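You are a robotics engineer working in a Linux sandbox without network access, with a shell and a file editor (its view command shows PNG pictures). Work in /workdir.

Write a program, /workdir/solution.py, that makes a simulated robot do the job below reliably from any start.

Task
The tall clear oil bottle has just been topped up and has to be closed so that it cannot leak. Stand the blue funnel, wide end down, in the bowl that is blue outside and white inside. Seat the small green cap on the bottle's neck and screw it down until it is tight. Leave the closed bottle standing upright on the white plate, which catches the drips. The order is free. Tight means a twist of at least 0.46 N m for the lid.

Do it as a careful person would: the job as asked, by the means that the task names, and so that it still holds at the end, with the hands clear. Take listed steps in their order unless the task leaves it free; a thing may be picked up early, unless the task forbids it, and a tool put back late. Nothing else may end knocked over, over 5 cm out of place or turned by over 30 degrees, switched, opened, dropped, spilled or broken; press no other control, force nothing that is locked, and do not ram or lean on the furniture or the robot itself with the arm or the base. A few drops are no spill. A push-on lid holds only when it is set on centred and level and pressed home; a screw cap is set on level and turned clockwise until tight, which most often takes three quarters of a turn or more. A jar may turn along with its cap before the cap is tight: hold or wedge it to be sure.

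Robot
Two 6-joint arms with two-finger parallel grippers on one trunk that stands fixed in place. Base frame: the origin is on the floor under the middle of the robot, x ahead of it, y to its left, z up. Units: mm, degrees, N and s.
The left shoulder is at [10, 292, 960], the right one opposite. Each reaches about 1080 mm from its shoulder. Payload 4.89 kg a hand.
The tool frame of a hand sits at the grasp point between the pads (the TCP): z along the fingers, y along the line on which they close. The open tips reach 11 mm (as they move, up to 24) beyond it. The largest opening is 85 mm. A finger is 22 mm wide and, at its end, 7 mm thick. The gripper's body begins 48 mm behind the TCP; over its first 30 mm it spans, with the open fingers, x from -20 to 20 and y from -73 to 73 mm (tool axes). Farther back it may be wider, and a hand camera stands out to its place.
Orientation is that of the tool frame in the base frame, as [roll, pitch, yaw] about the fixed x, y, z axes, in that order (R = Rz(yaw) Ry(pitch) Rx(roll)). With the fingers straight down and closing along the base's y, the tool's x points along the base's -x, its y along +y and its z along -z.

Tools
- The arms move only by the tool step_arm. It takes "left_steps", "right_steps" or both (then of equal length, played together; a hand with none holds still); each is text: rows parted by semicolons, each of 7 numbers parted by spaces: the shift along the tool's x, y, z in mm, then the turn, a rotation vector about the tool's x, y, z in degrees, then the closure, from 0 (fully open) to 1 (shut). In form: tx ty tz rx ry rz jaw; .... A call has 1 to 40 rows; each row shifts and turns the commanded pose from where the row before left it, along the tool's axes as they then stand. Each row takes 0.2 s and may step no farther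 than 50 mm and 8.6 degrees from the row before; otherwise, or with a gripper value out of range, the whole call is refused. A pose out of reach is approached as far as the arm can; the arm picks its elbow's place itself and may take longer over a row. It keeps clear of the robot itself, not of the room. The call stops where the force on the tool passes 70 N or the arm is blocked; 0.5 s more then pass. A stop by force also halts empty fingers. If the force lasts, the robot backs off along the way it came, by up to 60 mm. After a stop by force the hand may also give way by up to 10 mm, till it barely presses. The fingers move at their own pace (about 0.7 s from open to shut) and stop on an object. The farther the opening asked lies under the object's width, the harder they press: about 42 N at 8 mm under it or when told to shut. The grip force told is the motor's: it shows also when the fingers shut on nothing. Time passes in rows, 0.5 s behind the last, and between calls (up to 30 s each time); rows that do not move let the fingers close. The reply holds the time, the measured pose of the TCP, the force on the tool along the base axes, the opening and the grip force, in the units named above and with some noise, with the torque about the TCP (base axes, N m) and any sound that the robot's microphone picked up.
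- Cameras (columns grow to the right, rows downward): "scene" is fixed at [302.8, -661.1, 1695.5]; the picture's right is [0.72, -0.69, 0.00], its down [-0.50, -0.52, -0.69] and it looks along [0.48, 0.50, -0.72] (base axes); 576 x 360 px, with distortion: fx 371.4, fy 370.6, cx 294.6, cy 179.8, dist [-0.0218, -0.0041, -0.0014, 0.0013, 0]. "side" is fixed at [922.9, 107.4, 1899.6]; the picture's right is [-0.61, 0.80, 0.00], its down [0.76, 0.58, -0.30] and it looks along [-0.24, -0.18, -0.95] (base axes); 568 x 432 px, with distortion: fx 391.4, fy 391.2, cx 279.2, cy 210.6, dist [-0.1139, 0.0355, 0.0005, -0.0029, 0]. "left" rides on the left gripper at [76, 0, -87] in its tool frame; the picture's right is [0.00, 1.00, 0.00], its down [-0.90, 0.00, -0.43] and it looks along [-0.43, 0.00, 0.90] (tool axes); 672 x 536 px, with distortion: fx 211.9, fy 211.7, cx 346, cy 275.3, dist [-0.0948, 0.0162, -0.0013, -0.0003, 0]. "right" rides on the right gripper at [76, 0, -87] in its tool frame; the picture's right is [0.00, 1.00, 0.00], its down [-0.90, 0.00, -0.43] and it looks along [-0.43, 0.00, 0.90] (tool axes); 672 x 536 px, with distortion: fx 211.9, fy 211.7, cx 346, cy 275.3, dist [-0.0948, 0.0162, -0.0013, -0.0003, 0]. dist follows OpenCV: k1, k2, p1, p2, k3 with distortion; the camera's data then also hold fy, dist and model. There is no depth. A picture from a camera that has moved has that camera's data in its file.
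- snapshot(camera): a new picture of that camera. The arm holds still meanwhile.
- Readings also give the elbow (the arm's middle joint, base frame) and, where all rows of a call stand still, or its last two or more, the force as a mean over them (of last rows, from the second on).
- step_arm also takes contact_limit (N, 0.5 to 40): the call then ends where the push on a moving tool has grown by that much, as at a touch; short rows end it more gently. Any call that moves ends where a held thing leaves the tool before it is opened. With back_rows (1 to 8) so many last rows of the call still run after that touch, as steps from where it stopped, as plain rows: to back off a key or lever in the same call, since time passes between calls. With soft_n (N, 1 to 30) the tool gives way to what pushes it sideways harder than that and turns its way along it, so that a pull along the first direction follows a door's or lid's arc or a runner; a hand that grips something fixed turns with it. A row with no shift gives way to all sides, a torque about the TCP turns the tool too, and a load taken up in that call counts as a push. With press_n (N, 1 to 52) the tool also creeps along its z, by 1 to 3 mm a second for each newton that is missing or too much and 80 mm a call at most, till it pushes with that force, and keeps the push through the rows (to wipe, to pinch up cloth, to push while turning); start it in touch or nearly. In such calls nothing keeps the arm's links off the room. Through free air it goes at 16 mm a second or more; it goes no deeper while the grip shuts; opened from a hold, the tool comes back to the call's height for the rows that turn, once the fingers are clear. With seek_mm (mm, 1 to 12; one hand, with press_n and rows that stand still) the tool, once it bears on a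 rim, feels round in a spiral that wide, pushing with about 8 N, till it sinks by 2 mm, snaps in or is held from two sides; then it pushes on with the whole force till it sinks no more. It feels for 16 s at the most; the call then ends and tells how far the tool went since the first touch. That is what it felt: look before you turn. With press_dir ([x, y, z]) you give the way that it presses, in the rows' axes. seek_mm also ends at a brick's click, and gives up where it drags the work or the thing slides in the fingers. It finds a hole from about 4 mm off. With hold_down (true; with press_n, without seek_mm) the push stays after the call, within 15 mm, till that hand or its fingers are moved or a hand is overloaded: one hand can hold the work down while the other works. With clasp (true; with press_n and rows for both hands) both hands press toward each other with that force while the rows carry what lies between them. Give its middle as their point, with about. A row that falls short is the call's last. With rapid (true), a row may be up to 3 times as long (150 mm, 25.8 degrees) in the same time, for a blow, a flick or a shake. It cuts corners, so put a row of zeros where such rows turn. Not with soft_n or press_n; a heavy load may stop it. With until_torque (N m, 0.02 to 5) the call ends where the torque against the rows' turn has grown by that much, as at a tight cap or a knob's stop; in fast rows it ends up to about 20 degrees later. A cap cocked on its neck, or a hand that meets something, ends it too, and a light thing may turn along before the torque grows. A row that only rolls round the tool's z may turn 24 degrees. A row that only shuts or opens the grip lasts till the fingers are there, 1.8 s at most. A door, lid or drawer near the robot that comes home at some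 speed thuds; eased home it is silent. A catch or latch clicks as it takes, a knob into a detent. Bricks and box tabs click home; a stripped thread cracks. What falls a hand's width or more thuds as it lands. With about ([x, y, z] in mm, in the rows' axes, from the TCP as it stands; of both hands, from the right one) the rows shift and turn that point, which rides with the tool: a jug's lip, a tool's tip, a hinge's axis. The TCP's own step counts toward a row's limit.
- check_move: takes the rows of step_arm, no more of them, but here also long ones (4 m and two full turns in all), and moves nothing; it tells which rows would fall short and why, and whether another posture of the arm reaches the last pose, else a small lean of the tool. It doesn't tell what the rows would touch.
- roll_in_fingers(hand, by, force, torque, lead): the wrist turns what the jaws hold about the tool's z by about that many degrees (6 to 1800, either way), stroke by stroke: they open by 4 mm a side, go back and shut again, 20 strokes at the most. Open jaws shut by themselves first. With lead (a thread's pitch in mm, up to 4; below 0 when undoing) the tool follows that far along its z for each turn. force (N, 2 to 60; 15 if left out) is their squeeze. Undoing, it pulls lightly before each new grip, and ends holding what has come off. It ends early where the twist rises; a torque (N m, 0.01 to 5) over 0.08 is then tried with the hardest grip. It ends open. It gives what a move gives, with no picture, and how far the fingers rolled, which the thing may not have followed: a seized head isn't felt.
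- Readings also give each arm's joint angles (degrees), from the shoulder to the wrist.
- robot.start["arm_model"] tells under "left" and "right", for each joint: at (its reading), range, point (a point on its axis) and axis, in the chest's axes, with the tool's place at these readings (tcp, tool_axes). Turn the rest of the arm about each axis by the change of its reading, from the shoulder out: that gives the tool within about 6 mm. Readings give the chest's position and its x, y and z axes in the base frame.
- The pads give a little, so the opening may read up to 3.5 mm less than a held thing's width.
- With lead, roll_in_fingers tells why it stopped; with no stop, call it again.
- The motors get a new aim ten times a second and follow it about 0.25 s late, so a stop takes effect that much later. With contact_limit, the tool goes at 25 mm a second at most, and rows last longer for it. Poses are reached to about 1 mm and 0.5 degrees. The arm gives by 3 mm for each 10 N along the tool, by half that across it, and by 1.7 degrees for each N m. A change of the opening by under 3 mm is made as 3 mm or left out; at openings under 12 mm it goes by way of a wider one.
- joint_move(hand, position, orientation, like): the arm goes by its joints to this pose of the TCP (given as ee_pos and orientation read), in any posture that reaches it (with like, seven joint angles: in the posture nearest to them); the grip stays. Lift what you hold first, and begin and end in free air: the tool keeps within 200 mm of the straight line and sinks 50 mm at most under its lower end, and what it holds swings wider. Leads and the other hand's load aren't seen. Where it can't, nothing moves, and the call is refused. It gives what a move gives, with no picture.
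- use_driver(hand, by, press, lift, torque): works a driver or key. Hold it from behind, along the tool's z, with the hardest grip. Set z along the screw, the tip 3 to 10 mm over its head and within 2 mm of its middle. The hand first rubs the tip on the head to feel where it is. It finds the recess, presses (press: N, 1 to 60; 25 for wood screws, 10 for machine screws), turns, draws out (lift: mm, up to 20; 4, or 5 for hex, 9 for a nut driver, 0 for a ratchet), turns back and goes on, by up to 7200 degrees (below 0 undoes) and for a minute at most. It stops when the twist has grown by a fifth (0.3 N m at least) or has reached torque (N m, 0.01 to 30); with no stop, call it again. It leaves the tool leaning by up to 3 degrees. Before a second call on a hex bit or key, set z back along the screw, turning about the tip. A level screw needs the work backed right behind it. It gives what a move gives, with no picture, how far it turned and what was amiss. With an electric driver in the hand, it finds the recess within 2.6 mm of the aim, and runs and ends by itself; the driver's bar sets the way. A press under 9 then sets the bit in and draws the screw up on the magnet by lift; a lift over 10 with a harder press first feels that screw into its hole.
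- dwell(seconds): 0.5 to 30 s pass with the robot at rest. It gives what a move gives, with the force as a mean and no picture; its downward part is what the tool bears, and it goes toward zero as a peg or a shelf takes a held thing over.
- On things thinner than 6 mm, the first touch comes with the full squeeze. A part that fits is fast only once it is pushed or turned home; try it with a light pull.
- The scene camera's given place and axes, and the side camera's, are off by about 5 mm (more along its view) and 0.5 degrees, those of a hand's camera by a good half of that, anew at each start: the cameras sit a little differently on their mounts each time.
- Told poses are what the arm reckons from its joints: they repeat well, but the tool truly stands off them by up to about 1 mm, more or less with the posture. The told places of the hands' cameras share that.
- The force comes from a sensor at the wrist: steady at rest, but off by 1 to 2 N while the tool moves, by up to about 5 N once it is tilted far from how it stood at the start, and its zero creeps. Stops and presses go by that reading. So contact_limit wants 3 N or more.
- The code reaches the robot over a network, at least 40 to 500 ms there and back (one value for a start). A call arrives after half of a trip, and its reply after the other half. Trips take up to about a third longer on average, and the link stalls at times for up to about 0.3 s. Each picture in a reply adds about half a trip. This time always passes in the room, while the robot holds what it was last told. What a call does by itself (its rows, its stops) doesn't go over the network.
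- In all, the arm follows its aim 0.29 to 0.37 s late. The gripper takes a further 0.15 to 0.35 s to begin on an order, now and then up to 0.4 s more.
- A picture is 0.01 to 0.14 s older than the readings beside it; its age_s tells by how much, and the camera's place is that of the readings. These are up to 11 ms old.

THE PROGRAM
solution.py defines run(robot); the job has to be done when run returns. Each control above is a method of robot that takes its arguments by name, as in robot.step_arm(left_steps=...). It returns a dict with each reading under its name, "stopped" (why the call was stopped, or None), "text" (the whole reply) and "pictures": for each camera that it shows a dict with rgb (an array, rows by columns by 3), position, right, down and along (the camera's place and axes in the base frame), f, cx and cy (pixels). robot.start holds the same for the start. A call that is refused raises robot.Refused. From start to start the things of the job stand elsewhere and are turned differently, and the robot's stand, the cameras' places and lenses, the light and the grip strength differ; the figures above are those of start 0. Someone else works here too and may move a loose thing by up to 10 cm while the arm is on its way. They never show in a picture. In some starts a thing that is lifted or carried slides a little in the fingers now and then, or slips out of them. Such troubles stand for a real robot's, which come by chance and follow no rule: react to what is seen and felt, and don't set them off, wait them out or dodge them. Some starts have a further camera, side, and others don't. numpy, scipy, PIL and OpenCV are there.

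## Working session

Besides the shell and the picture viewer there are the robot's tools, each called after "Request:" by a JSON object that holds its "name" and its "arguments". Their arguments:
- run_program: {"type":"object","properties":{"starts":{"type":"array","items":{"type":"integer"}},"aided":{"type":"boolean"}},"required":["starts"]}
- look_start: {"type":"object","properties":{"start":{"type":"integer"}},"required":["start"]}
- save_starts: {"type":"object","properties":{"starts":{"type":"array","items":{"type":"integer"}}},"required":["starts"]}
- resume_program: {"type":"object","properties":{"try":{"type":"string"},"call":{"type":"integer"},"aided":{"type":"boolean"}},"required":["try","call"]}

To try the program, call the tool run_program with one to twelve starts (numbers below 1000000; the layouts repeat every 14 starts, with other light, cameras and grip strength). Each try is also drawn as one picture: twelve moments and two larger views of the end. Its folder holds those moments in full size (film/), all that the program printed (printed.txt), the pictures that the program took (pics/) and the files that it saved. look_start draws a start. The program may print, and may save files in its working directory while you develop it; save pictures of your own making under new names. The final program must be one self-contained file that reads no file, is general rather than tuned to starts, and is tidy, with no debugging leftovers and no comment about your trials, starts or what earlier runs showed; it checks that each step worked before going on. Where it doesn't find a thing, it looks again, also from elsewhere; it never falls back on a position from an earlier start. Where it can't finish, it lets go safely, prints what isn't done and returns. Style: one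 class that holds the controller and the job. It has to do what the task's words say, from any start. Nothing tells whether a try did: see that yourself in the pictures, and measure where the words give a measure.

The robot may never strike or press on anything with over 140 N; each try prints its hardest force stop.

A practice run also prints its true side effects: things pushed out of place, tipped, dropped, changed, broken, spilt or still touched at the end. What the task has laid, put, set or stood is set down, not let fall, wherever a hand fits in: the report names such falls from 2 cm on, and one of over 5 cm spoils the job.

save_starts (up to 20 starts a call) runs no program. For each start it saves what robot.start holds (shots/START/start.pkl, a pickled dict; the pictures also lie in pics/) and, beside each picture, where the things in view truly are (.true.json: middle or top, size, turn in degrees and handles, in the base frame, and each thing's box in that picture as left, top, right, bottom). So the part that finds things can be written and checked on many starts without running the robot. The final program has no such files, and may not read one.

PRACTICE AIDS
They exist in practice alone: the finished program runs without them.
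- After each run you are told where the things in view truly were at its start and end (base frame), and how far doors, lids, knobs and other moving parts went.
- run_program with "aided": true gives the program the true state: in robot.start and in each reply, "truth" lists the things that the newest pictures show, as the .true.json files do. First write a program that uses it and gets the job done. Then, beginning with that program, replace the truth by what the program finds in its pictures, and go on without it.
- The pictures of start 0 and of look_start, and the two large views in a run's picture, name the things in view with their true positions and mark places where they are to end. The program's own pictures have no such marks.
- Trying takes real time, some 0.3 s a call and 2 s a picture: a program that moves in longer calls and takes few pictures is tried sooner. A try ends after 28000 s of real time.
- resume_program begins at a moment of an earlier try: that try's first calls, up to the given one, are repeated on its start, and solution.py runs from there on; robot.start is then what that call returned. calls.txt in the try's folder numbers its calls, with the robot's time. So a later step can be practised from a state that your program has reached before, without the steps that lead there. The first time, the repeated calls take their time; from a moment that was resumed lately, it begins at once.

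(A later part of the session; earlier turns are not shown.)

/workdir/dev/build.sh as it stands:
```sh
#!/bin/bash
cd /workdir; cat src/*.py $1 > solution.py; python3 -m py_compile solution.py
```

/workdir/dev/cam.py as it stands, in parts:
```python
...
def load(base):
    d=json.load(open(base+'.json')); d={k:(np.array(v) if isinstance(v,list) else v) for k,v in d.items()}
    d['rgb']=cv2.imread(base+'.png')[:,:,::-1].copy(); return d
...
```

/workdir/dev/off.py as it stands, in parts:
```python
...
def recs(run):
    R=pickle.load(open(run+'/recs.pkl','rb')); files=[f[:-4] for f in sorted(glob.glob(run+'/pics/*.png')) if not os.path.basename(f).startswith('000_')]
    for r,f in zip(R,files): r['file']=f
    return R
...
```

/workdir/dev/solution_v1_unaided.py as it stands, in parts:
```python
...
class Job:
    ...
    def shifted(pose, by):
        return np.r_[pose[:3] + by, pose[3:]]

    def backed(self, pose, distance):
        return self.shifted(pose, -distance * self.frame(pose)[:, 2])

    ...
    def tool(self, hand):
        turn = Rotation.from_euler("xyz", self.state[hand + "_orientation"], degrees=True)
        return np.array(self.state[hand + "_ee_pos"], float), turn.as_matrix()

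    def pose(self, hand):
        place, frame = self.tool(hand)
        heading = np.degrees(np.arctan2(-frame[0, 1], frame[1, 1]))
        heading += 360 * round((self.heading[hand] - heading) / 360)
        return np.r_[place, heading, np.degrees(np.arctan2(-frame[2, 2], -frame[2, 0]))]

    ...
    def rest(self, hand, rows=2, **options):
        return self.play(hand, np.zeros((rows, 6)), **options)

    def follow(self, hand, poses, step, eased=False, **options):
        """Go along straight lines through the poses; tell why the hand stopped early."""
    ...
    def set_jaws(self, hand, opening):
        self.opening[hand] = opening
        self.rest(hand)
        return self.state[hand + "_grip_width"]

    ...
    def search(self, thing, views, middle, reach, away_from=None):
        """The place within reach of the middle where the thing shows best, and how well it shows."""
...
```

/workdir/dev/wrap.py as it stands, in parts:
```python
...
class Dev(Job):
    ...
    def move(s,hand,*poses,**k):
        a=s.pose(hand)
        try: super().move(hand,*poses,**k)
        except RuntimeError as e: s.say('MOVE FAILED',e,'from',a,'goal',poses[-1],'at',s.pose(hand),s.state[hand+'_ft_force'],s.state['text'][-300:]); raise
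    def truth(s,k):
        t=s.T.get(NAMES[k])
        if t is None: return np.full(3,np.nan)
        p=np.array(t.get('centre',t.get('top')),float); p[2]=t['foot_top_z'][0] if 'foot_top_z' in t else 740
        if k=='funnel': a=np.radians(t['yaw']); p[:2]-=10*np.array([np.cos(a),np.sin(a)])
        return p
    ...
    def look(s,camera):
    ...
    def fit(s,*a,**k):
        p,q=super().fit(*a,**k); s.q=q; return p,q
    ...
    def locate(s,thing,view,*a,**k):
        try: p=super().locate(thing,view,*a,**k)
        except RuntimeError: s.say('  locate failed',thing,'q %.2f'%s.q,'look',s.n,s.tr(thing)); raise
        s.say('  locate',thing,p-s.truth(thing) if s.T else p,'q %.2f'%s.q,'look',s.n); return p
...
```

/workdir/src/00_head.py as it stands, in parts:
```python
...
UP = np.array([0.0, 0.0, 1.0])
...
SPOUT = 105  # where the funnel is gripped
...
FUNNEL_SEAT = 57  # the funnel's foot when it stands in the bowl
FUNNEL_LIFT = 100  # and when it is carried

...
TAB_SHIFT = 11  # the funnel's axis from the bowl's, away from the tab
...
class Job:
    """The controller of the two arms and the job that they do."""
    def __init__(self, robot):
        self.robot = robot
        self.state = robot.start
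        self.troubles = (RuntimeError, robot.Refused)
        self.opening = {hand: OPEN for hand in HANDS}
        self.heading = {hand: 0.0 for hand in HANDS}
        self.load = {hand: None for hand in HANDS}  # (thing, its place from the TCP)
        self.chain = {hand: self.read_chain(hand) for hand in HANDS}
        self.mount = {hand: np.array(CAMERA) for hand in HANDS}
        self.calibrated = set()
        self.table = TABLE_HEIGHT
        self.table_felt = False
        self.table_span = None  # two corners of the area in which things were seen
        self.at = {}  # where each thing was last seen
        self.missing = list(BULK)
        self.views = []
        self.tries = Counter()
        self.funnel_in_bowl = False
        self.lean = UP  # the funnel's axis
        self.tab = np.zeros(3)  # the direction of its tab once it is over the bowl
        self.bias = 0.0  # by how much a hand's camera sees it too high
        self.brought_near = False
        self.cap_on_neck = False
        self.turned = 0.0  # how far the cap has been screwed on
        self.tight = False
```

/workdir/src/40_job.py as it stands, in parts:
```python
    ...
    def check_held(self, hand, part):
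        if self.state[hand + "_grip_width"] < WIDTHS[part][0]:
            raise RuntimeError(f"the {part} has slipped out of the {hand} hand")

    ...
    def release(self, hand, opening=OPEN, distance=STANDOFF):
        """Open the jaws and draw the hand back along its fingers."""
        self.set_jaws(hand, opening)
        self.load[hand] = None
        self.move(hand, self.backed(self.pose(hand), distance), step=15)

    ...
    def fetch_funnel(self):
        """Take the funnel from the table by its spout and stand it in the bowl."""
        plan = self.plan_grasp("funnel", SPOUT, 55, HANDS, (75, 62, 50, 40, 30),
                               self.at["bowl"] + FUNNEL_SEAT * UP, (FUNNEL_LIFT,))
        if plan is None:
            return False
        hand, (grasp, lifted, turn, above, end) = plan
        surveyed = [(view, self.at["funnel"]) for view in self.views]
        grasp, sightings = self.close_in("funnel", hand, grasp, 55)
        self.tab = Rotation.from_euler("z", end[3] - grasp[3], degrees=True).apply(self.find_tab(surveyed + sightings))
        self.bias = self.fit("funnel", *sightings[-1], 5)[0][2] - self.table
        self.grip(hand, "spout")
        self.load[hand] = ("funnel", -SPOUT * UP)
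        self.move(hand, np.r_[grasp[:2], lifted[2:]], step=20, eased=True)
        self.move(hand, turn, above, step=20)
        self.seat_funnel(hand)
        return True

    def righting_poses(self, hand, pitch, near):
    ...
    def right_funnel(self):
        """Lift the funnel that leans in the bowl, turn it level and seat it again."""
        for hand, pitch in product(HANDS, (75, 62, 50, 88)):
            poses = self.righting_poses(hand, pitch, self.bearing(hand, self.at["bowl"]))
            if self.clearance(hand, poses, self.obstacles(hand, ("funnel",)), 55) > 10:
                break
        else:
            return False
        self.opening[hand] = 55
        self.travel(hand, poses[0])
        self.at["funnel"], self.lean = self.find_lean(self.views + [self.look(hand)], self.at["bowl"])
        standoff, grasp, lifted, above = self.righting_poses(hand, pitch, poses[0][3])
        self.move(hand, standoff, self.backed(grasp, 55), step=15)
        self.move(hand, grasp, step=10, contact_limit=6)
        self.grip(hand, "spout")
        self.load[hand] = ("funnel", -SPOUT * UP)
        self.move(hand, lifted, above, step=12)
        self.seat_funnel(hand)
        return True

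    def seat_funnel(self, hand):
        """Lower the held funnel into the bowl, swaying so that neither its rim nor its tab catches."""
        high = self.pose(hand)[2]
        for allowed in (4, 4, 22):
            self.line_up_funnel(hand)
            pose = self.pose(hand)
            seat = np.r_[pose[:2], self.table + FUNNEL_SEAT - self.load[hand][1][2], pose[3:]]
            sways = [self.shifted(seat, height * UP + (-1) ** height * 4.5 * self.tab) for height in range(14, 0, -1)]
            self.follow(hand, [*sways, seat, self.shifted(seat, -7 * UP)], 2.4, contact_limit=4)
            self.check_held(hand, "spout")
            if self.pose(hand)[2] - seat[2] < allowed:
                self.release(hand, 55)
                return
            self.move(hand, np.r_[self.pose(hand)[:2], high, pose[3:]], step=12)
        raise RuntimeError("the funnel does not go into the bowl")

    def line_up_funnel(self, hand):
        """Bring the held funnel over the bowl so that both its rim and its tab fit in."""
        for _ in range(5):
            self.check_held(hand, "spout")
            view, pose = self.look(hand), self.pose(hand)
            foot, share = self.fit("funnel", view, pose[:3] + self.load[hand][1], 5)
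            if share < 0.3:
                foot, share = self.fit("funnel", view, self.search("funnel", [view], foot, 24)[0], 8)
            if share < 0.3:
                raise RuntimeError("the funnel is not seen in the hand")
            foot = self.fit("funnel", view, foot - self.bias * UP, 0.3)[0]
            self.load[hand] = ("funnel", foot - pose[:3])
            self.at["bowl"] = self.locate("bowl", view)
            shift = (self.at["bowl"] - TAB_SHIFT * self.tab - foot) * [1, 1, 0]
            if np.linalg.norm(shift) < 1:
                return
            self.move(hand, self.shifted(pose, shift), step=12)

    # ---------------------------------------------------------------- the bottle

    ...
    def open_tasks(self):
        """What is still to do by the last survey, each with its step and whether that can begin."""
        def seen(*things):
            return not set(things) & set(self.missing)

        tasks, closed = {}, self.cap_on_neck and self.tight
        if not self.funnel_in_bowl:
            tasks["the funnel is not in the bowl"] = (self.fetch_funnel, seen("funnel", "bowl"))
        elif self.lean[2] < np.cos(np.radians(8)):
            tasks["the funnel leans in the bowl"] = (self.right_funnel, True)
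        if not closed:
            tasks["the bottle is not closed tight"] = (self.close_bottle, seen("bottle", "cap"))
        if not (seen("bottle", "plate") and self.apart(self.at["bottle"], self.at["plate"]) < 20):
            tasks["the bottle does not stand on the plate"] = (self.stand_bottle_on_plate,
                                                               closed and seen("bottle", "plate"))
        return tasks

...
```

View /workdir/runs/034_start2003/film.png

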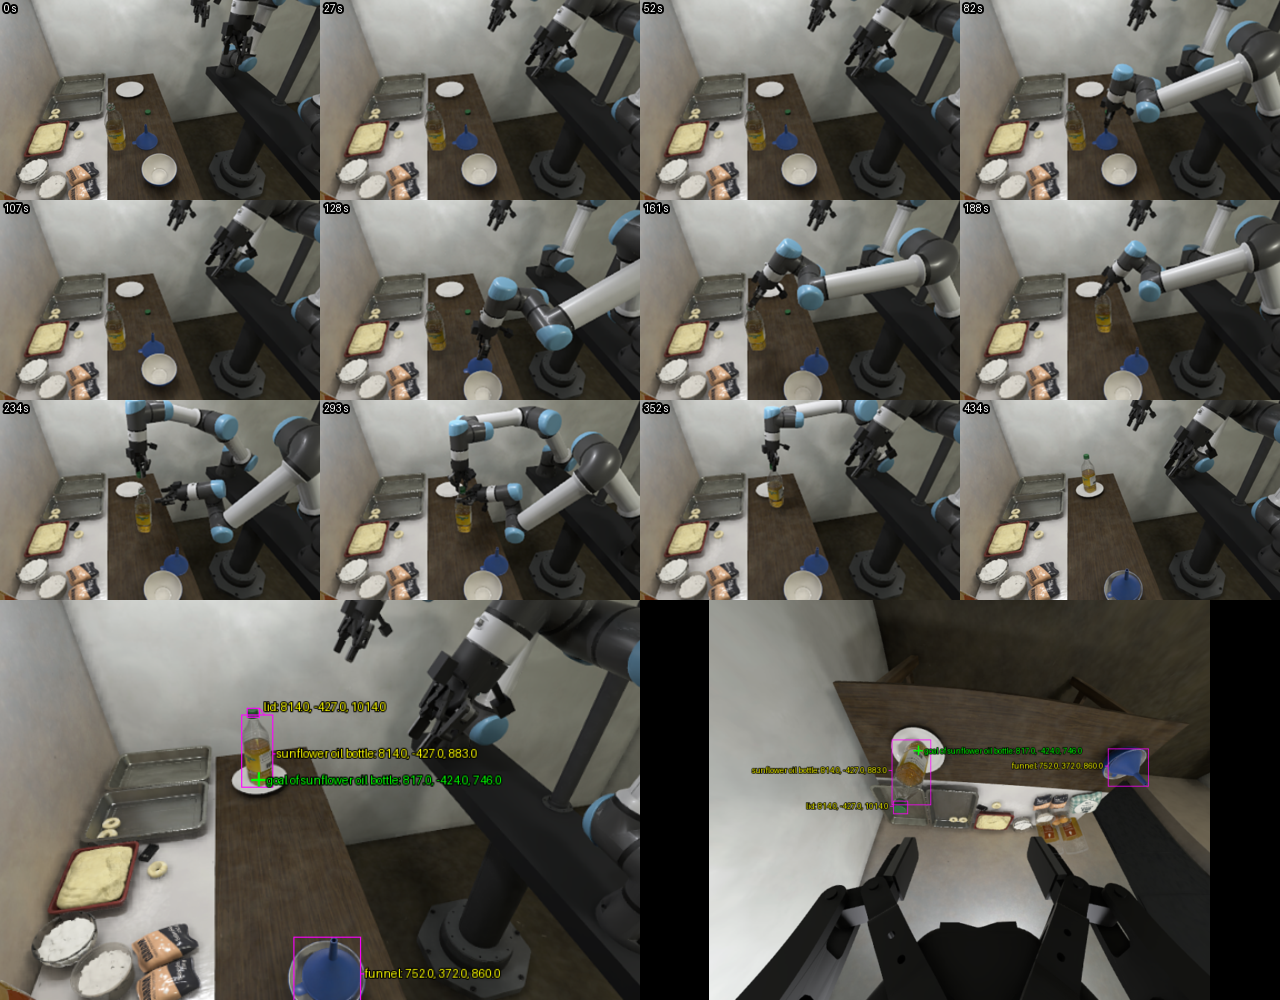

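```bash
cd /workdir; cp solution.py dev/solution_v2_unaided.py; ls runs/034_start2003/pics | grep png | tr '\n' ' '; sed -n 30,125p runs/034_start2003/calls.txt | tr '\n' ';'
```

```text
000_left.png 000_right.png 000_scene.png 000_side.png 003_left.png 004_right.png 015_left.png 017_right.png 022_left.png 024_left.png 027_left.png 029_left.png 034_right.png 037_right.png 039_right.png 042_right.png 047_left.png 050_left.png 063_left.png 064_right.png 069_left.png 071_left.png 084_left.png 085_right.png 090_left.png 093_left.png 096_left.png 097_right.png 102_left.png 104_left.png 123_left.png 124_right.png 129_right.png 132_right.png 134_right.png 136_right.png 142_right.png 144_right.png 147_right.png 149_right.png 155_right.png 157_right.png 159_right.png 162_right.png 190_left.png 191_right.png 196_right.png 198_right.png 211_right.png 218_left.png 219_right.png 223_left.png 225_left.png 232_left.png 234_left.png 236_left.png 244_left.png 245_right.png 30 65.6 s step_arm;31 66.0 s snapshot;32 70.2 s step_arm;33 70.6 s snapshot;34 72.5 s step_arm;35 75.9 s step_arm;36 79.4 s step_arm;37 79.7 s snapshot;38 82.2 s step_arm;39 82.6 s snapshot;40 86.2 s step_arm;41 88.6 s step_arm;42 90.2 s step_arm;43 92.8 s step_arm;44 94.7 s step_arm;45 96.9 s step_arm;46 99.2 s step_arm;47 101.6 s step_arm;48 102.8 s step_arm;49 103.2 s snapshot;50 103.8 s snapshot;51 106.2 s step_arm;52 107.3 s step_arm;53 110.2 s step_arm;54 110.6 s snapshot;55 113.0 s step_arm;56 113.4 s snapshot;57 116.9 s step_arm;58 119.2 s step_arm;59 120.7 s step_arm;60 123.3 s step_arm;61 125.8 s step_arm;62 128.2 s step_arm;63 130.6 s step_arm;64 133.0 s step_arm;65 134.2 s step_arm;66 134.6 s snapshot;67 135.1 s snapshot;68 137.5 s step_arm;69 138.7 s step_arm;70 141.5 s step_arm;71 141.9 s snapshot;72 144.3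 s step_arm;73 144.7 s snapshot;74 148.0 s step_arm;75 149.2 s step_arm;76 149.5 s snapshot;77 150.2 s snapshot;78 152.5 s step_arm;79 153.7 s step_arm;80 157.5 s step_arm;81 157.9 s snapshot;82 160.2 s step_arm;83 160.6 s snapshot;84 164.1 s step_arm;85 165.5 s step_arm;86 167.6 s step_arm;87 169.2 s step_arm;88 170.8 s step_arm;89 172.2 s step_arm;90 177.0 s step_arm;91 178.4 s step_arm;92 182.9 s step_arm;93 185.7 s step_arm;94 188.1 s step_arm;95 190.5 s step_arm;96 193.1 s step_arm;97 194.2 s step_arm;98 194.6 s snapshot;99 195.2 s snapshot;100 197.4 s step_arm;101 198.6 s step_arm;102 204.8 s step_arm;103 205.2 s snapshot;104 209.4 s step_arm;105 209.8 s snapshot;106 212.6 s step_arm;107 213.0 s snapshot;108 215.0 s step_arm;109 215.3 s snapshot;110 217.7 s step_arm;111 218.9 s step_arm;112 220.9 s step_arm;113 222.5 s step_arm;114 222.8 s snapshot;115 230.1 s step_arm;116 230.5 s snapshot;117 233.7 s step_arm;118 234.1 s snapshot;119 237.2 s step_arm;120 237.6 s snapshot;121 241.5 s step_arm;122 244.1 s step_arm;123 245.7 s step_arm;124 247.7 s step_arm;125 248.1 s snapshot;
```

```bash
cd /workdir; python3 -c "
from PIL import Image
ns=('050_left','063_left','071_left','084_left')
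im=Image.new('RGB',(1344,1072))
for i,n in enumerate(ns): im.paste(Image.open('runs/034_start2003/pics/%s.png'%n),(672*(i%2),536*(i//2)))
im.save('/tmp/v.png')"; cat > dev/test_lift.py <<'EOF'


def run(robot):
    np.set_printoptions(precision=1, suppress=True, linewidth=200)
    j=Job(robot); h='left'; j.opening[h]=0; j.heading[h]=-20
    def show(tag):
        r=robot.snapshot(camera='left')
        T={t['name']:t for t in r['truth']}
        f=T.get('funnel',{}); b=T.get('glaze bowl',{})
        print(tag, j.state['time'], j.pose(h), j.state[h+'_ft_force'], j.state[h+'_grip_width'], 'funnel', f.get('centre'), f.get('yaw'), f.get('tilt'), f.get('foot_top_z'), 'bowl', b.get('top'))
    show('gripped')
    p=j.pose(h)
    print(j.follow(h,[j.shifted(p,100*UP)],20,True)); show('lifted')
EOF
dev/build.sh dev/test_lift.py
```

```text
(no output)
```

View /tmp/v.png

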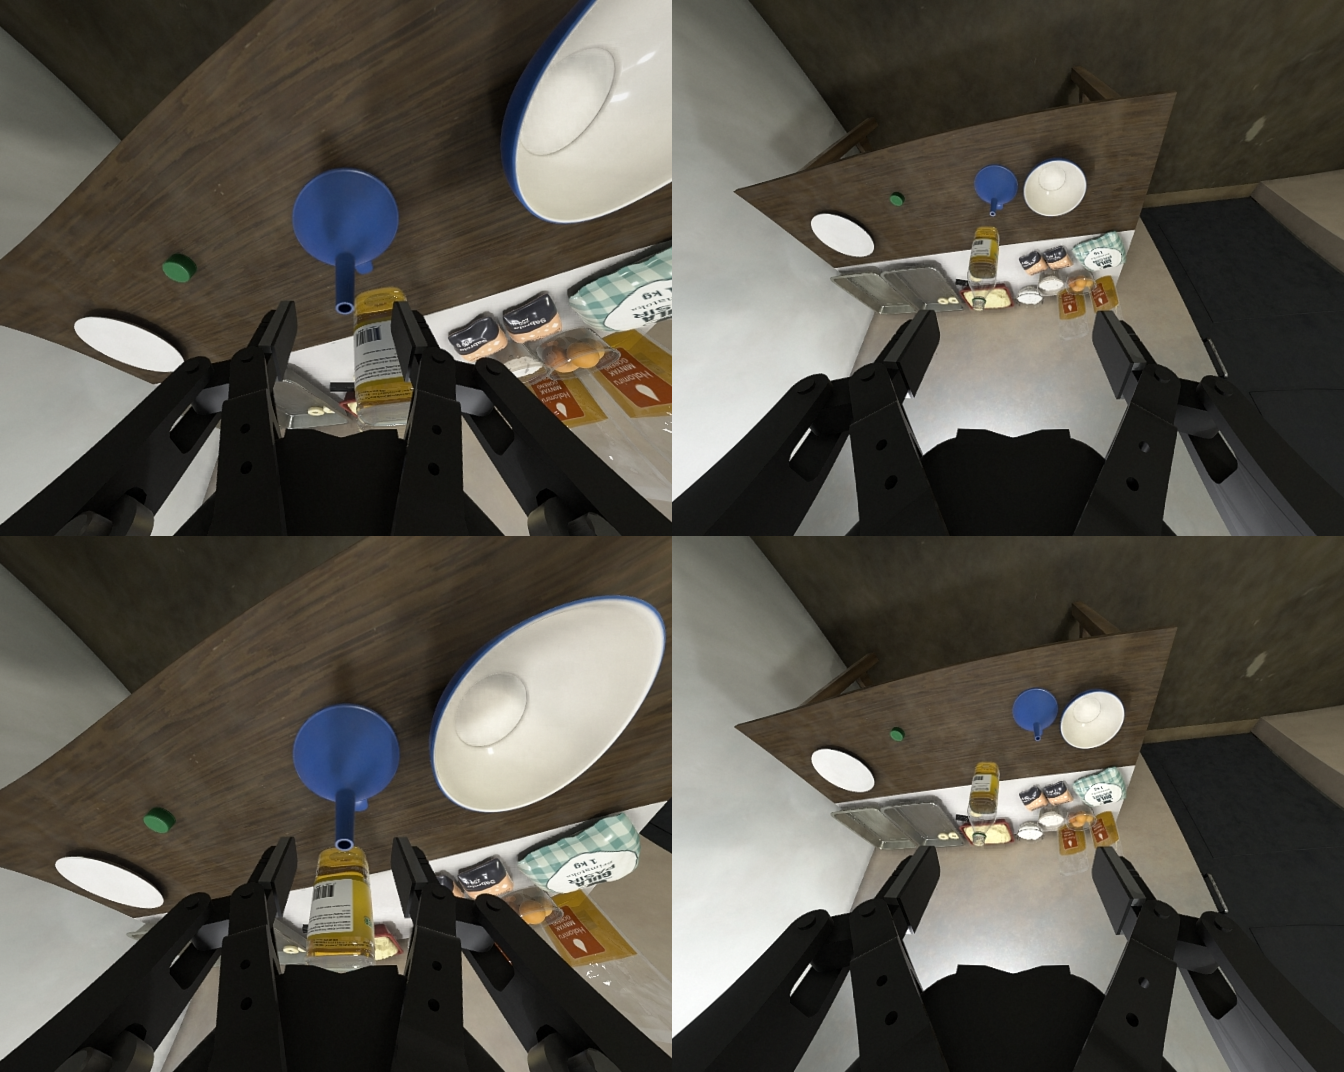

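Request:
{"name": "resume_program", "arguments": {"try": "034_start2003", "call": 59, "aided": true}}

```text
start 2003: the program ran to its end; ended at 125 s after 3 calls; force stops 0; side effects: funnel is still touched; funnel was dropped, not set down; funnel was let fall 5 cm into its place; picture: runs/035_start2003/film.png
truly, at the start (base frame, mm): funnel middle [783.0, 73.0, 802.0], turned -5.0 degrees; glaze bowl top [751.0, 285.0, 748.0], turned -165.0 degrees; sunflower oil bottle middle [919.0, 63.0, 876.0], turned 170.0 degrees; plate top [817.0, -424.0, 746.0], turned 56.0 degrees
truly, at the end (base frame, mm): funnel middle [756.0, 135.0, 868.0], turned -7.0 degrees; glaze bowl top [751.0, 285.0, 748.0], turned -165.0 degrees; sunflower oil bottle middle [919.0, 63.0, 876.0], turned 170.0 degrees; plate top [817.0, -424.0, 746.0], turned 56.0 degrees; cereal bowl middle [751.0, 285.0, 774.0], turned -165.0 degrees; lid middle [730.0, -150.0, 749.0], turned -90.0 degrees; salt bag middle [1087.0, 195.0, 756.0], turned -62.0 degrees; salt bag middle [1069.0, 292.0, 756.0], turned -80.0 degrees
gripped 120.7 [748.7 136.1 844.1 -22.3  74.9] [1.7, -0.1, 0.7] 17.8 funnel [759.0, 134.0, 802.0] -7.0 0 [740.0, 865.0] bowl [751.0, 285.0, 748.0]
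None
lifted 123.9 [748.8 136.3 943.8 -22.3  74.9] [0.7, -0.6, -0.3] 15.2 funnel [756.0, 135.0, 868.0] -7.0 1 [804.0, 931.0] bowl [751.0, 285.0, 748.0]
```

```bash
cd /workdir; python3 - <<'EOF'
p='src/40_job.py'; s=open(p).read()
s=s.replace('''        self.move(hand, np.r_[grasp[:2], lifted[2:]], step=20, eased=True)
        self.move(hand, turn, above, step=20)
''','''        self.move(hand, np.r_[grasp[:2], lifted[2:]], step=20, eased=True)
        if self.pose(hand)[2] - self.see_held_funnel(hand)[1][2] > SPOUT + 15:
            raise RuntimeError("the funnel has slid in the fingers")
        self.move(hand, turn, above, step=20)
''')
a=s.index("    def line_up_funnel("); b=s.index("    # ---------------------------------------------------------------- the bottle")
s=s[:a]+'''    def see_held_funnel(self, hand):
        """Note how the funnel now hangs in the fingers; gives the view and the funnel's place."""
        self.check_held(hand, "spout")
        view, tcp = self.look(hand), self.tool(hand)[0]
        foot, share = self.fit("funnel", view, tcp + self.load[hand][1], 5)
        if share < 0.3:
            foot, share = self.fit("funnel", view, self.search("funnel", [view], foot, 24)[0], 8)
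        if share < 0.3:
            raise RuntimeError("the funnel is not seen in the hand")
        foot = self.fit("funnel", view, foot - self.bias * UP, 0.3)[0]
        self.load[hand] = ("funnel", foot - tcp)
        return view, foot

    def line_up_funnel(self, hand):
        """Bring the held funnel over the bowl so that both its rim and its tab fit in."""
        for _ in range(5):
            view, foot = self.see_held_funnel(hand)
            self.at["bowl"] = self.locate("bowl", view)
            shift = (self.at["bowl"] - TAB_SHIFT * self.tab - foot) * [1, 1, 0]
            if np.linalg.norm(shift) < 1:
                return
            self.move(hand, self.shifted(self.pose(hand), shift), step=12)

'''+s[b:]
s=s.replace('''                self.release(hand, 55)
                return
''','''                self.funnel_set_down = True
                self.release(hand, 55)
                return
''')
s=s.replace('''        high = self.pose(hand)[2]
        for allowed in (4, 4, 22):''','''        high, self.funnel_set_down = self.pose(hand)[2], False
        for allowed in (4, 4, 22):''')
s=s.replace('''        elif self.lean[2] < np.cos(np.radians(8)):
            tasks["the funnel leans in the bowl"] = (self.right_funnel, True)''','''        elif self.lean[2] < np.cos(np.radians(8)) or not self.funnel_set_down:
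            tasks["the funnel is not set level in the bowl"] = (self.right_funnel, True)''')
s=s.replace('''"""Lift the funnel that leans in the bowl, turn it level and seat it again."""''','''"""Lift the funnel that leans in the bowl or has fallen in, turn it level and seat it again."""''')
open(p,'w').write(s)
p='src/00_head.py'; s=open(p).read()
s=s.replace("FUNNEL_LIFT = 100  # and when it is carried","FUNNEL_LIFT = 118  # and when it is carried: clear of the bowl, however far it slides in the fingers")
s=s.replace("        self.funnel_in_bowl = False\n","        self.funnel_in_bowl = False\n        self.funnel_set_down = False\n")
open(p,'w').write(s)
EOF
grep -h "lined up" runs/0[123]*/log.txt | sed -E 's/.*offset \[ *[-0-9.]+ +[-0-9.]+ +([-0-9.]+) *\].*/\1/' | awk '{d=-$1-105; if (d>4||d<-4) printf "%.0f ", d; n++} END{print "of",n}'
cat > dev/test_drop.py <<'EOF'

class Stop(Exception): pass
class Drop(Dev):
    dropped=False
    def seat_funnel(s,hand):
        if s.dropped: return super().seat_funnel(hand)
        s.dropped=True
        rng=np.random.default_rng(int(s.state['time']*100)); off=rng.uniform(0,125)
        d=(s.at['funnel']-s.at['bowl'])*[1,1,0]; d/=np.linalg.norm(d)
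        p=s.pose(hand); p[:2]=(s.at['bowl']+off*d)[:2]; p[2]-=rng.uniform(0,35)
        s.move(hand,p); s.look(hand); b=s.truth('bowl')
        s.set_jaws(hand,55); s.rest(hand,6); s.load[hand]=None; s.move(hand,s.backed(p,100)); s.look(hand)
        f=s.T['funnel']; print('DROP off %.0f height %.0f'%(off,p[2]-105-740),'-> tilt',f['tilt'],'middle from bowl',np.array(f['centre'])-s.truth('bowl'),'bowl moved',s.truth('bowl')-b)
        raise RuntimeError('test drop')
    def close_bottle(s): raise Stop
def run(robot):
    j=Drop(robot)
    try: j.run()
    except Stop: print('open:',list(j.open_tasks()),'tilt',j.T['funnel']['tilt'])
EOF
cat dev/wrap.py dev/test_drop.py > /tmp/w.py; dev/build.sh /tmp/w.py
```

```text
30 23 8 5 5 18 20 of 60
```

Request:
{"name": "run_program", "arguments": {"starts": [83,86,88,89,91,92,93,97,98,99,102,106], "aided": true}}

```text
start 83: the program ran to its end; ended at 149 s after 83 calls; force stops 0; side effects: funnel tipped; funnel was dropped, not set down; funnel was let fall 10 cm into its place; picture: runs/036_start83/film.png
truly, at the start (base frame, mm): funnel middle [929.0, -58.0, 802.0], turned 3.0 degrees; glaze bowl top [739.0, 243.0, 748.0], turned -140.0 degrees; sunflower oil bottle middle [793.0, -92.0, 876.0], turned 6.0 degrees; plate top [799.0, -407.0, 746.0], turned -176.0 degrees
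truly, at the end (base frame, mm): funnel middle [872.0, 74.0, 765.0], turned 42.0 degrees; glaze bowl top [739.0, 243.0, 748.0], turned -140.0 degrees; sunflower oil bottle middle [793.0, -92.0, 876.0], turned 6.0 degrees; plate top [799.0, -407.0, 746.0], turned -176.0 degrees
DROP off 100 height 100 -> tilt 113 middle from bowl [ 133. -169.   25.] bowl moved [0. 0. 0.]
Setback: test drop.
Setback: the funnel has moved.
open: ['the funnel is not in the bowl', 'the bottle is not closed tight', 'the bottle does not stand on the plate'] tilt 113

start 86: the program ran to its end; ended at 114 s after 75 calls; force stops 0; side effects: funnel tipped; picture: runs/036_start86/film.png
truly, at the start (base frame, mm): funnel middle [620.0, -63.0, 802.0], turned 102.0 degrees; glaze bowl top [608.0, 287.0, 748.0], turned 175.0 degrees; sunflower oil bottle middle [872.0, 70.0, 876.0], turned 32.0 degrees; plate top [766.0, -416.0, 746.0], turned -21.0 degrees; cereal bowl middle [608.0, 287.0, 774.0], turned 175.0 degrees
truly, at the end (base frame, mm): funnel middle [630.0, 159.0, 831.0], turned 134.0 degrees; glaze bowl top [608.0, 287.0, 748.0], turned 175.0 degrees; sunflower oil bottle middle [872.0, 70.0, 876.0], turned 32.0 degrees; plate top [766.0, -416.0, 746.0], turned -21.0 degrees
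Setback: the funnel has moved.
DROP off 103 height 92 -> tilt 45 middle from bowl [  22. -128.   91.] bowl moved [0. 0. 0.]
Setback: test drop.
Setback: the funnel has moved.
open: ['the funnel is not in the bowl', 'the bottle is not closed tight', 'the bottle does not stand on the plate'] tilt 45

start 88: the program ran to its end; ended at 170 s after 87 calls; force stops 0; side effects: none; picture: runs/036_start88/film.png
truly, at the start (base frame, mm): funnel middle [889.0, 150.0, 802.0], turned -20.0 degrees; glaze bowl top [690.0, 261.0, 748.0], turned -121.0 degrees; sunflower oil bottle middle [640.0, -75.0, 876.0], turned -68.0 degrees; plate top [828.0, -480.0, 746.0], turned -125.0 degrees
truly, at the end (base frame, mm): funnel middle [693.0, 261.0, 860.0], turned -17.0 degrees; glaze bowl top [690.0, 261.0, 748.0], turned -121.0 degrees; sunflower oil bottle middle [640.0, -75.0, 876.0], turned -68.0 degrees; plate top [828.0, -480.0, 746.0], turned -125.0 degrees
Setback: the funnel has moved.
DROP off 47 height 95 -> tilt 0 middle from bowl [ 45. -35. 130.] bowl moved [0. 0. 0.]
Setback: test drop.
open: ['the bottle is not closed tight', 'the bottle does not stand on the plate'] tilt 4

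start 89: the program ran to its end; ended at 147 s after 71 calls; force stops 0; side effects: funnel tipped; funnel was dropped, not set down; funnel was let fall 10 cm into its place; picture: runs/036_start89/film.png
truly, at the start (base frame, mm): funnel middle [920.0, 130.0, 802.0], turned 55.0 degrees; glaze bowl top [787.0, 363.0, 748.0], turned -119.0 degrees; sunflower oil bottle middle [915.0, -54.0, 876.0], turned 23.0 degrees; plate top [760.0, -599.0, 746.0], turned -115.0 degrees
truly, at the end (base frame, mm): funnel middle [745.0, 403.0, 810.0], turned 46.0 degrees; glaze bowl top [787.0, 363.0, 748.0], turned -119.0 degrees; sunflower oil bottle middle [915.0, -54.0, 876.0], turned 23.0 degrees; plate top [760.0, -599.0, 746.0], turned -115.0 degrees; cereal bowl middle [787.0, 363.0, 774.0], turned -119.0 degrees; sugar bag middle [1116.0, 392.0, 766.0], turned -70.0 degrees; salt bag middle [1119.0, 243.0, 756.0], turned -80.0 degrees; salt bag middle [1137.0, 145.0, 756.0], turned -62.0 degrees; egg middle [1239.0, 327.0, 784.0], turned 95.0 degrees; egg middle [1270.0, 360.0, 764.0], turned 100.0 degrees; egg middle [1264.0, 293.0, 765.0], turned 78.0 degrees; egg tub middle [1266.0, 327.0, 768.0], turned -90.0 degrees
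DROP off 38 height 104 -> tilt 86 middle from bowl [-42.  40.  70.] bowl moved [0. 0. 0.]
Setback: test drop.
Setback: the left hand fell short of its aim.
Setback: the left hand fell short of its aim.
Setback: the left hand finds no clear way.
Setback: the left hand finds no clear way.
Setback: the left hand finds no clear way.
Setback: the left hand finds no clear way.
Setback: the left hand finds no clear way.
Setback: the left hand finds no clear way.
Setback: the left hand finds no clear way.
Setback: the left hand finds no clear way.
Setback: the left hand finds no clear way.
Setback: the left hand finds no clear way.
Setback: the left hand finds no clear way.
Setback: the left hand finds no clear way.
Setback: the left hand finds no clear way.
Setback: the left hand finds no clear way.
Setback: the left hand finds no clear way.
Setback: the left hand finds no clear way.
Not done: the funnel is not set level in the bowl; the bottle is not closed tight; the bottle does not stand on the plate.

start 91: the program ran to its end; ended at 148 s after 76 calls; force stops 0; side effects: funnel tipped; picture: runs/036_start91/film.png
truly, at the start (base frame, mm): funnel middle [768.0, 224.0, 802.0], turned -12.0 degrees; glaze bowl top [727.0, 451.0, 748.0], turned 75.0 degrees; sunflower oil bottle middle [906.0, -106.0, 876.0], turned 170.0 degrees; plate top [859.0, -340.0, 746.0], turned -17.0 degrees
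truly, at the end (base frame, mm): funnel middle [817.0, 243.0, 765.0], turned 25.0 degrees; glaze bowl top [727.0, 451.0, 748.0], turned 75.0 degrees; sunflower oil bottle middle [906.0, -106.0, 876.0], turned 170.0 degrees; plate top [859.0, -340.0, 746.0], turned -17.0 degrees
Setback: the funnel has moved.
DROP off 66 height 103 -> tilt 113 middle from bowl [  90. -208.   25.] bowl moved [0. 0. 0.]
Setback: test drop.
open: ['the funnel is not in the bowl', 'the bottle is not closed tight', 'the bottle does not stand on the plate'] tilt 113

start 92: the program ran to its end; ended at 178 s after 87 calls; force stops 0; side effects: none; picture: runs/036_start92/film.png
truly, at the start (base frame, mm): funnel middle [647.0, 241.0, 802.0], turned -86.0 degrees; glaze bowl top [751.0, 453.0, 748.0], turned -107.0 degrees; sunflower oil bottle middle [945.0, -39.0, 876.0], turned -66.0 degrees; plate top [844.0, -489.0, 746.0], turned 88.0 degrees
truly, at the end (base frame, mm): funnel middle [752.0, 453.0, 860.0], turned -56.0 degrees; glaze bowl top [751.0, 454.0, 748.0], turned -111.0 degrees; sunflower oil bottle middle [945.0, -39.0, 876.0], turned -66.0 degrees; plate top [844.0, -489.0, 746.0], turned 88.0 degrees
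Setback: the funnel has moved.
DROP off 3 height 94 -> tilt 31 middle from bowl [-2.  4. 97.] bowl moved [0. 0. 0.]
Setback: test drop.
open: ['the bottle is not closed tight', 'the bottle does not stand on the plate'] tilt 2

start 93: the program ran to its end; ended at 119 s after 57 calls; force stops 0; side effects: funnel tipped; funnel was dropped, not set down; funnel was let fall 8 cm into its place; picture: runs/036_start93/film.png
truly, at the start (base frame, mm): funnel middle [641.0, 0.0, 802.0], turned -140.0 degrees; glaze bowl top [710.0, 314.0, 748.0], turned 143.0 degrees; sunflower oil bottle middle [842.0, -247.0, 876.0], turned -98.0 degrees; plate top [691.0, -528.0, 746.0], turned -170.0 degrees
truly, at the end (base frame, mm): funnel middle [714.0, 370.0, 824.0], turned -152.0 degrees; glaze bowl top [710.0, 314.0, 748.0], turned 143.0 degrees; sunflower oil bottle middle [842.0, -247.0, 876.0], turned -98.0 degrees; plate top [691.0, -528.0, 746.0], turned -170.0 degrees
DROP off 33 height 109 -> tilt 79 middle from bowl [ 4. 56. 84.] bowl moved [0. 0. 0.]
Setback: test drop.
open: ['the funnel is not set level in the bowl', 'the bottle is not closed tight', 'the bottle does not stand on the plate'] tilt 79

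start 97: the program ran to its end; ended at 123 s after 57 calls; force stops 0; side effects: funnel tipped; funnel was dropped, not set down; funnel was let fall 8 cm into its place; picture: runs/036_start97/film.png
truly, at the start (base frame, mm): funnel middle [929.0, -57.0, 802.0], turned 3.0 degrees; glaze bowl top [739.0, 243.0, 748.0], turned -140.0 degrees; sunflower oil bottle middle [793.0, -92.0, 876.0], turned 6.0 degrees; plate top [799.0, -407.0, 746.0], turned -176.0 degrees
truly, at the end (base frame, mm): funnel middle [710.0, 289.0, 821.0], turned 24.0 degrees; glaze bowl top [739.0, 243.0, 748.0], turned -140.0 degrees; sunflower oil bottle middle [793.0, -92.0, 876.0], turned 6.0 degrees; plate top [799.0, -407.0, 746.0], turned -176.0 degrees
DROP off 36 height 93 -> tilt 80 middle from bowl [-29.  46.  81.] bowl moved [0. 0. 0.]
Setback: test drop.
open: ['the funnel is not set level in the bowl', 'the bottle is not closed tight', 'the bottle does not stand on the plate'] tilt 80

start 98: the program ran to its end; ended at 136 s after 76 calls; force stops 0; side effects: funnel tipped; funnel was dropped, not set down; funnel was let fall 14 cm into its place; picture: runs/036_start98/film.png
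truly, at the start (base frame, mm): funnel middle [743.0, -54.0, 802.0], turned -180.0 degrees; glaze bowl top [869.0, 254.0, 748.0], turned -9.0 degrees; sunflower oil bottle middle [890.0, 46.0, 876.0], turned -94.0 degrees; plate top [758.0, -462.0, 746.0], turned 70.0 degrees
truly, at the end (base frame, mm): funnel middle [787.0, 99.0, 765.0], turned 161.0 degrees; glaze bowl top [869.0, 254.0, 748.0], turned -9.0 degrees; sunflower oil bottle middle [890.0, 46.0, 876.0], turned -94.0 degrees; plate top [758.0, -462.0, 746.0], turned 70.0 degrees
Setback: the funnel has moved.
DROP off 66 height 113 -> tilt 113 middle from bowl [ -82. -155.   25.] bowl moved [0. 0. 0.]
Setback: test drop.
open: ['the funnel is not in the bowl', 'the bottle is not closed tight', 'the bottle does not stand on the plate'] tilt 113

start 99: the program ran to its end; ended at 129 s after 66 calls; force stops 0; side effects: funnel tipped; funnel was dropped, not set down; picture: runs/036_start99/film.png
truly, at the start (base frame, mm): funnel middle [783.0, 73.0, 802.0], turned -5.0 degrees; glaze bowl top [751.0, 285.0, 748.0], turned -165.0 degrees; sunflower oil bottle middle [919.0, 63.0, 876.0], turned 170.0 degrees; plate top [817.0, -424.0, 746.0], turned 56.0 degrees
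truly, at the end (base frame, mm): funnel middle [804.0, 63.0, 765.0], turned 10.0 degrees; glaze bowl top [751.0, 285.0, 748.0], turned -165.0 degrees; sunflower oil bottle middle [919.0, 63.0, 876.0], turned 170.0 degrees; plate top [817.0, -424.0, 746.0], turned 56.0 degrees
DROP off 52 height 107 -> tilt 113 middle from bowl [  53. -222.   25.] bowl moved [0. 0. 0.]
Setback: test drop.
open: ['the funnel is not in the bowl', 'the bottle is not closed tight', 'the bottle does not stand on the plate'] tilt 113

start 102: the program ran to its end; ended at 128 s after 66 calls; force stops 0; side effects: funnel tipped; funnel was let fall 4 cm into its place; picture: runs/036_start102/film.png
truly, at the start (base frame, mm): funnel middle [889.0, 150.0, 802.0], turned -20.0 degrees; glaze bowl top [690.0, 261.0, 748.0], turned -121.0 degrees; sunflower oil bottle middle [640.0, -75.0, 876.0], turned -68.0 degrees; plate top [828.0, -480.0, 746.0], turned -125.0 degrees
truly, at the end (base frame, mm): funnel middle [710.0, 133.0, 828.0], turned 40.0 degrees; glaze bowl top [690.0, 261.0, 748.0], turned -121.0 degrees; sunflower oil bottle middle [640.0, -75.0, 876.0], turned -68.0 degrees; plate top [828.0, -480.0, 746.0], turned -125.0 degrees
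DROP off 74 height 86 -> tilt 47 middle from bowl [  20. -128.   88.] bowl moved [0. 0. 0.]
Setback: test drop.
open: ['the funnel is not in the bowl', 'the bottle is not closed tight', 'the bottle does not stand on the plate'] tilt 47

start 106: the program ran to its end; ended at 148 s after 76 calls; force stops 0; side effects: funnel tipped; funnel on the floor; funnel is still touched; picture: runs/036_start106/film.png
truly, at the start (base frame, mm): funnel middle [647.0, 241.0, 802.0], turned -86.0 degrees; glaze bowl top [751.0, 453.0, 748.0], turned -107.0 degrees; sunflower oil bottle middle [945.0, -39.0, 876.0], turned -66.0 degrees; plate top [844.0, -489.0, 746.0], turned 88.0 degrees
truly, at the end (base frame, mm): funnel middle [162.0, 45.0, 86.0], turned -122.0 degrees; glaze bowl top [751.0, 453.0, 748.0], turned -107.0 degrees; sunflower oil bottle middle [945.0, -39.0, 876.0], turned -66.0 degrees; plate top [844.0, -489.0, 746.0], turned 88.0 degrees
Setback: the funnel has moved.
DROP off 47 height 94 -> tilt 62 middle from bowl [-225. -197.  -84.] bowl moved [0. 0. 0.]
Setback: test drop.
open: ['the funnel is not in the bowl', 'the bottle is not closed tight', 'the bottle does not stand on the plate'] tilt 113
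```

```bash
cd /workdir; sed -n '/SETBACK test drop/,$p' runs/036_start89/log.txt | cut -c1-260 | head -24; for n in 88 92 93 97; do echo == $n; sed -n '/SETBACK test drop/,$p' runs/036_start$n/log.txt | cut -c1-200 | head -24; done
```

```text
109 SETBACK test drop | {'left': None, 'right': None} {'left': 55.7, 'right': 85.2} ['cap:[ 780. -200.  740.] yaw -90.0 tilt 0', 'funnel:[738.1 395.8 718. ] yaw 46.0 tilt 86', 'bottle:[915. -54. 740.] yaw 23.0 tilt 0']
114 lean 51 dir 2 true 86
114 survey plate[-2.6  3.2] bowl[ 0.  -1.3] bottle[ 0.5 -1.5] funnel[  3.9 -29.8] cap[ 0. -1.] missing [] on neck False | funnel:[738.1 395.8 718. ] yaw 46.0 tilt 86 bottle tilt 0
123 lean 86 dir 14 true 86
126 !! left ['left hand out of reach, approached as far as the arm can: row 3 (row 3: joint 3 at its end (1 is at the shoulder); short by 12.0 mm and 4.0 degrees)']
127 !! left ['left hand out of reach, approached as far as the arm can: row 1 (row 1: joint 3 at its end (1 is at the shoulder); short by 12.0 mm and 4.0 degrees)']
127 MOVE FAILED the left hand fell short of its aim from [842.6 370.4 964.7   2.2 101.1] goal [879.1 399.5 849.5  13.8 136.1] at [858.8 380.9 938.7   5.5 110.7] [-1.0, -0.8, 0.8] right_grasp_force: 0.1
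right_joint angles: [2.6, -11.7, 0.0, 98.7, 115.1, 89.3, -1.9]
right_elbow: [-27.0, -417.0, 1376.0]
left joints allow a turn about the tool's z of: [170.0, -170.0]
chest position: [-0.2, -0.1, 960.0]
chest axes: [[1.0, 0.0, 0.0001], [0.0, 1.0, 0.0001], [-0.0001, -0.0001, 1.0]]
127 SETBACK the left hand fell short of its aim | {'left': None, 'right': None} {'left': 55.7, 'right': 85.2} ['cap:[ 780. -200.  740.] yaw -90.0 tilt 0', 'funnel:[738.1 395.8 718. ] yaw 46.0 tilt 86', 'bottle:[915. -54. 740.] yaw 23.0 tilt 0']
132 lean 51 dir 2 true 86
132 survey plate[-2.6  0.2] bowl[0.  1.7] bottle[ 1.  -0.5] funnel[  2.2 -30.8] cap[ 0. -1.] missing [] on neck False | funnel:[738.1 395.8 718. ] yaw 46.0 tilt 86 bottle tilt 0
142 lean 67 dir 10 true 86
145 !! left ['left hand out of reach, approached as far as the arm can: row 3 (row 3: joint 3 at its end (1 is at the shoulder); short by 12.0 mm and 3.0 degrees)']
146 !! left ['left hand out of reach, approached as far as the arm can: row 2 (row 2: joint 3 at its end (1 is at the shoulder); short by 13.0 mm and 2.0 degrees)']
146 MOVE FAILED the left hand fell short of its aim from [841.6 369.  964.7   2.6 101.7] goal [860.8 388.9 888.8  10.5 116.6] at [860.  384.3 929.3   7.8 111.2] [-1.2, -0.8, 0.5] p_width: 85.2
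right_grasp_force: 0.0
right_joint angles: [2.2, -11.9, 0.0, 98.8, 114.9, 88.5, -2.5]
right_elbow: [-28.0, -415.9, 1375.8]
left joints allow a turn about the tool's z of: [170.0, -170.0]
chest position: [-0.1, -0.0, 960.0]
== 88
113 SETBACK test drop | {'left': None, 'right': None} {'left': 54.9, 'right': 84.8} ['cap:[ 730. -100.  740.] yaw -90.0 tilt 0', 'funnel:[725.4 228.9 808. ] yaw -17.0 tilt 0', 'bottle:[640. -75. 740.]
117 lean 2 dir -156 true 0
117 survey plate[0.1 2.7] bowl[-0.4 -0.7] bottle[-0.5  0.5] funnel[ 2.2 -1.9] cap[0.5 1. ] missing [] on neck False | funnel:[725.4 228.9 808. ] yaw -17.0 tilt 0 bottle tilt 0
124 lean 2 dir -172 true 0
134 grip left spout 18.5 34.1 [724.  226.6 909.5   8.1  72.7]
138   locate bowl [-0.  -1.   0.7] q 0.56 look 25
140   locate bowl [ 0.4 -1.1  0.7] q 0.53 look 26
140 shift true 8.1
140 lined up; foot err [-2.6 -0.   4. ] offset [  -2.1    0.8 -102.8] bias -2.6 tab -19 funnel:[682.4 263.9 857. ] yaw -17.0 tilt 3 bowl:[690. 261. 740.] yaw -121.0 tilt None
158 release left [682.4 262.9 899.7   7.5  75.1] ('funnel', array([  -2.1,    0.8, -102.8])) [-2.6, 1.1, 0.8]
165 lean 3 dir -25 true 4
165 survey plate[0.1 2.7] bowl[ 0.4 -1.1] bottle[0.  0.5] funnel[-3.6 -1.1] cap[0.5 1. ] missing [] on neck False | funnel:[683.4 263.9 792. ] yaw -17.0 tilt 4 bottle tilt 0
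== 92
116 SETBACK test drop | {'left': None, 'right': None} {'left': 54.8, 'right': 85.1} ['cap:[ 730. -150.  740.] yaw -90.0 tilt 0', 'funnel:[743.8 465.6 748. ] yaw -59.0 tilt 31', 'bottle:[945. -39. 740.
120 lean 31 dir 116 true 31
120 survey plate[-2.9  2.6] bowl[3.4 2.3] bottle[-1.  -1.5] funnel[ 19.2 -28.3] cap[0.5 0. ] missing [] on neck False | funnel:[743.8 465.6 748. ] yaw -59.0 tilt 31 bottle tilt 0
130 lean 32 dir 116 true 31
140 grip left spout 18.5 36.9 [737.4 483.1 864.1 -64.3  43.1]
144   locate bowl [ 0.1 -1.2  0. ] q 0.57 look 25
146   locate bowl [ 0.  -1.1  0. ] q 0.53 look 26
146 shift true 10.3
146 lined up; foot err [-0.7 -0.7  0.4] offset [  -0.4   -0.3 -102. ] bias 0.0 tab -60 funnel:[747.4 462.3 861. ] yaw -56.0 tilt 1 bowl:[752. 453. 740.] yaw -108.0 tilt None
164 release left [746.2 461.7 898.3 -64.4  75.1] ('funnel', array([  -0.4,   -0.3, -102. ])) [-0.7, 1.6, 0.0]
172 lean 3 dir -24 true 2
172 survey plate[-2.9  2.6] bowl[ 1.  -2.1] bottle[ 0.  -1.5] funnel[1.4 4.3] cap[0.5 0. ] missing [] on neck False | funnel:[746.4 461.3 795. ] yaw -56.0 tilt 2 bottle tilt 0
== 93
108 SETBACK test drop | {'left': None, 'right': None} {'left': 54.7, 'right': 85.1} ['cap:[ 680. -150.  740.] yaw -90.0 tilt 0', 'funnel:[722.8 374.7 733. ] yaw -152.0 tilt 79', 'bottle:[ 842. -247.  
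113 lean 76 dir -47 true 79
113 survey plate[-2.2  5.6] bowl[3.8 2.1] bottle[0. 1.] funnel[-12.1  -7.1] cap[2.5 0. ] missing [] on neck False | funnel:[722.8 374.7 733. ] yaw -152.0 tilt 79 bottle tilt 0
== 97
112 SETBACK test drop | {'left': None, 'right': None} {'left': 54.7, 'right': 85.2} ['cap:[ 730. -200.  740.] yaw -90.0 tilt 0', 'funnel:[700.9 284.9 726. ] yaw 24.0 tilt 80', 'bottle:[793. -92. 740.]
116 lean 75 dir 121 true 80
116 survey plate[-5.3  0.1] bowl[-2.2  0. ] bottle[-1.  -0.5] funnel[ 34.5 -48.4] cap[-1. -1.] missing [] on neck False | funnel:[700.9 284.9 726. ] yaw 24.0 tilt 80 bottle tilt 0
```

```bash
cd /workdir; python3 - <<'EOF'
import glob
from PIL import Image
im=Image.new('RGB',(1344,1608))
for i,n in enumerate((83,86,89,93,99,102)):
    fs=sorted(glob.glob(f'runs/036_start{n}/pics/*_left.png'))
    import pickle
    R=pickle.load(open(f'runs/036_start{n}/recs.pkl','rb')); files=[f for f in sorted(glob.glob(f'runs/036_start{n}/pics/*.png')) if '/000_' not in f]
    k=[j for j,r in enumerate(R) if r['caller'][-1]=='seat_funnel'][-1]
    print(n,files[k+1])
    im.paste(Image.open(files[k+1]),(672*(i%2),536*(i//2)))
im.save('/tmp/v.png')
EOF
```

```text
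83 runs/036_start83/pics/067_left.png
86 runs/036_start86/pics/078_left.png
89 runs/036_start89/pics/069_left.png
93 runs/036_start93/pics/070_left.png
99 runs/036_start99/pics/068_left.png
102 runs/036_start102/pics/068_left.png
```

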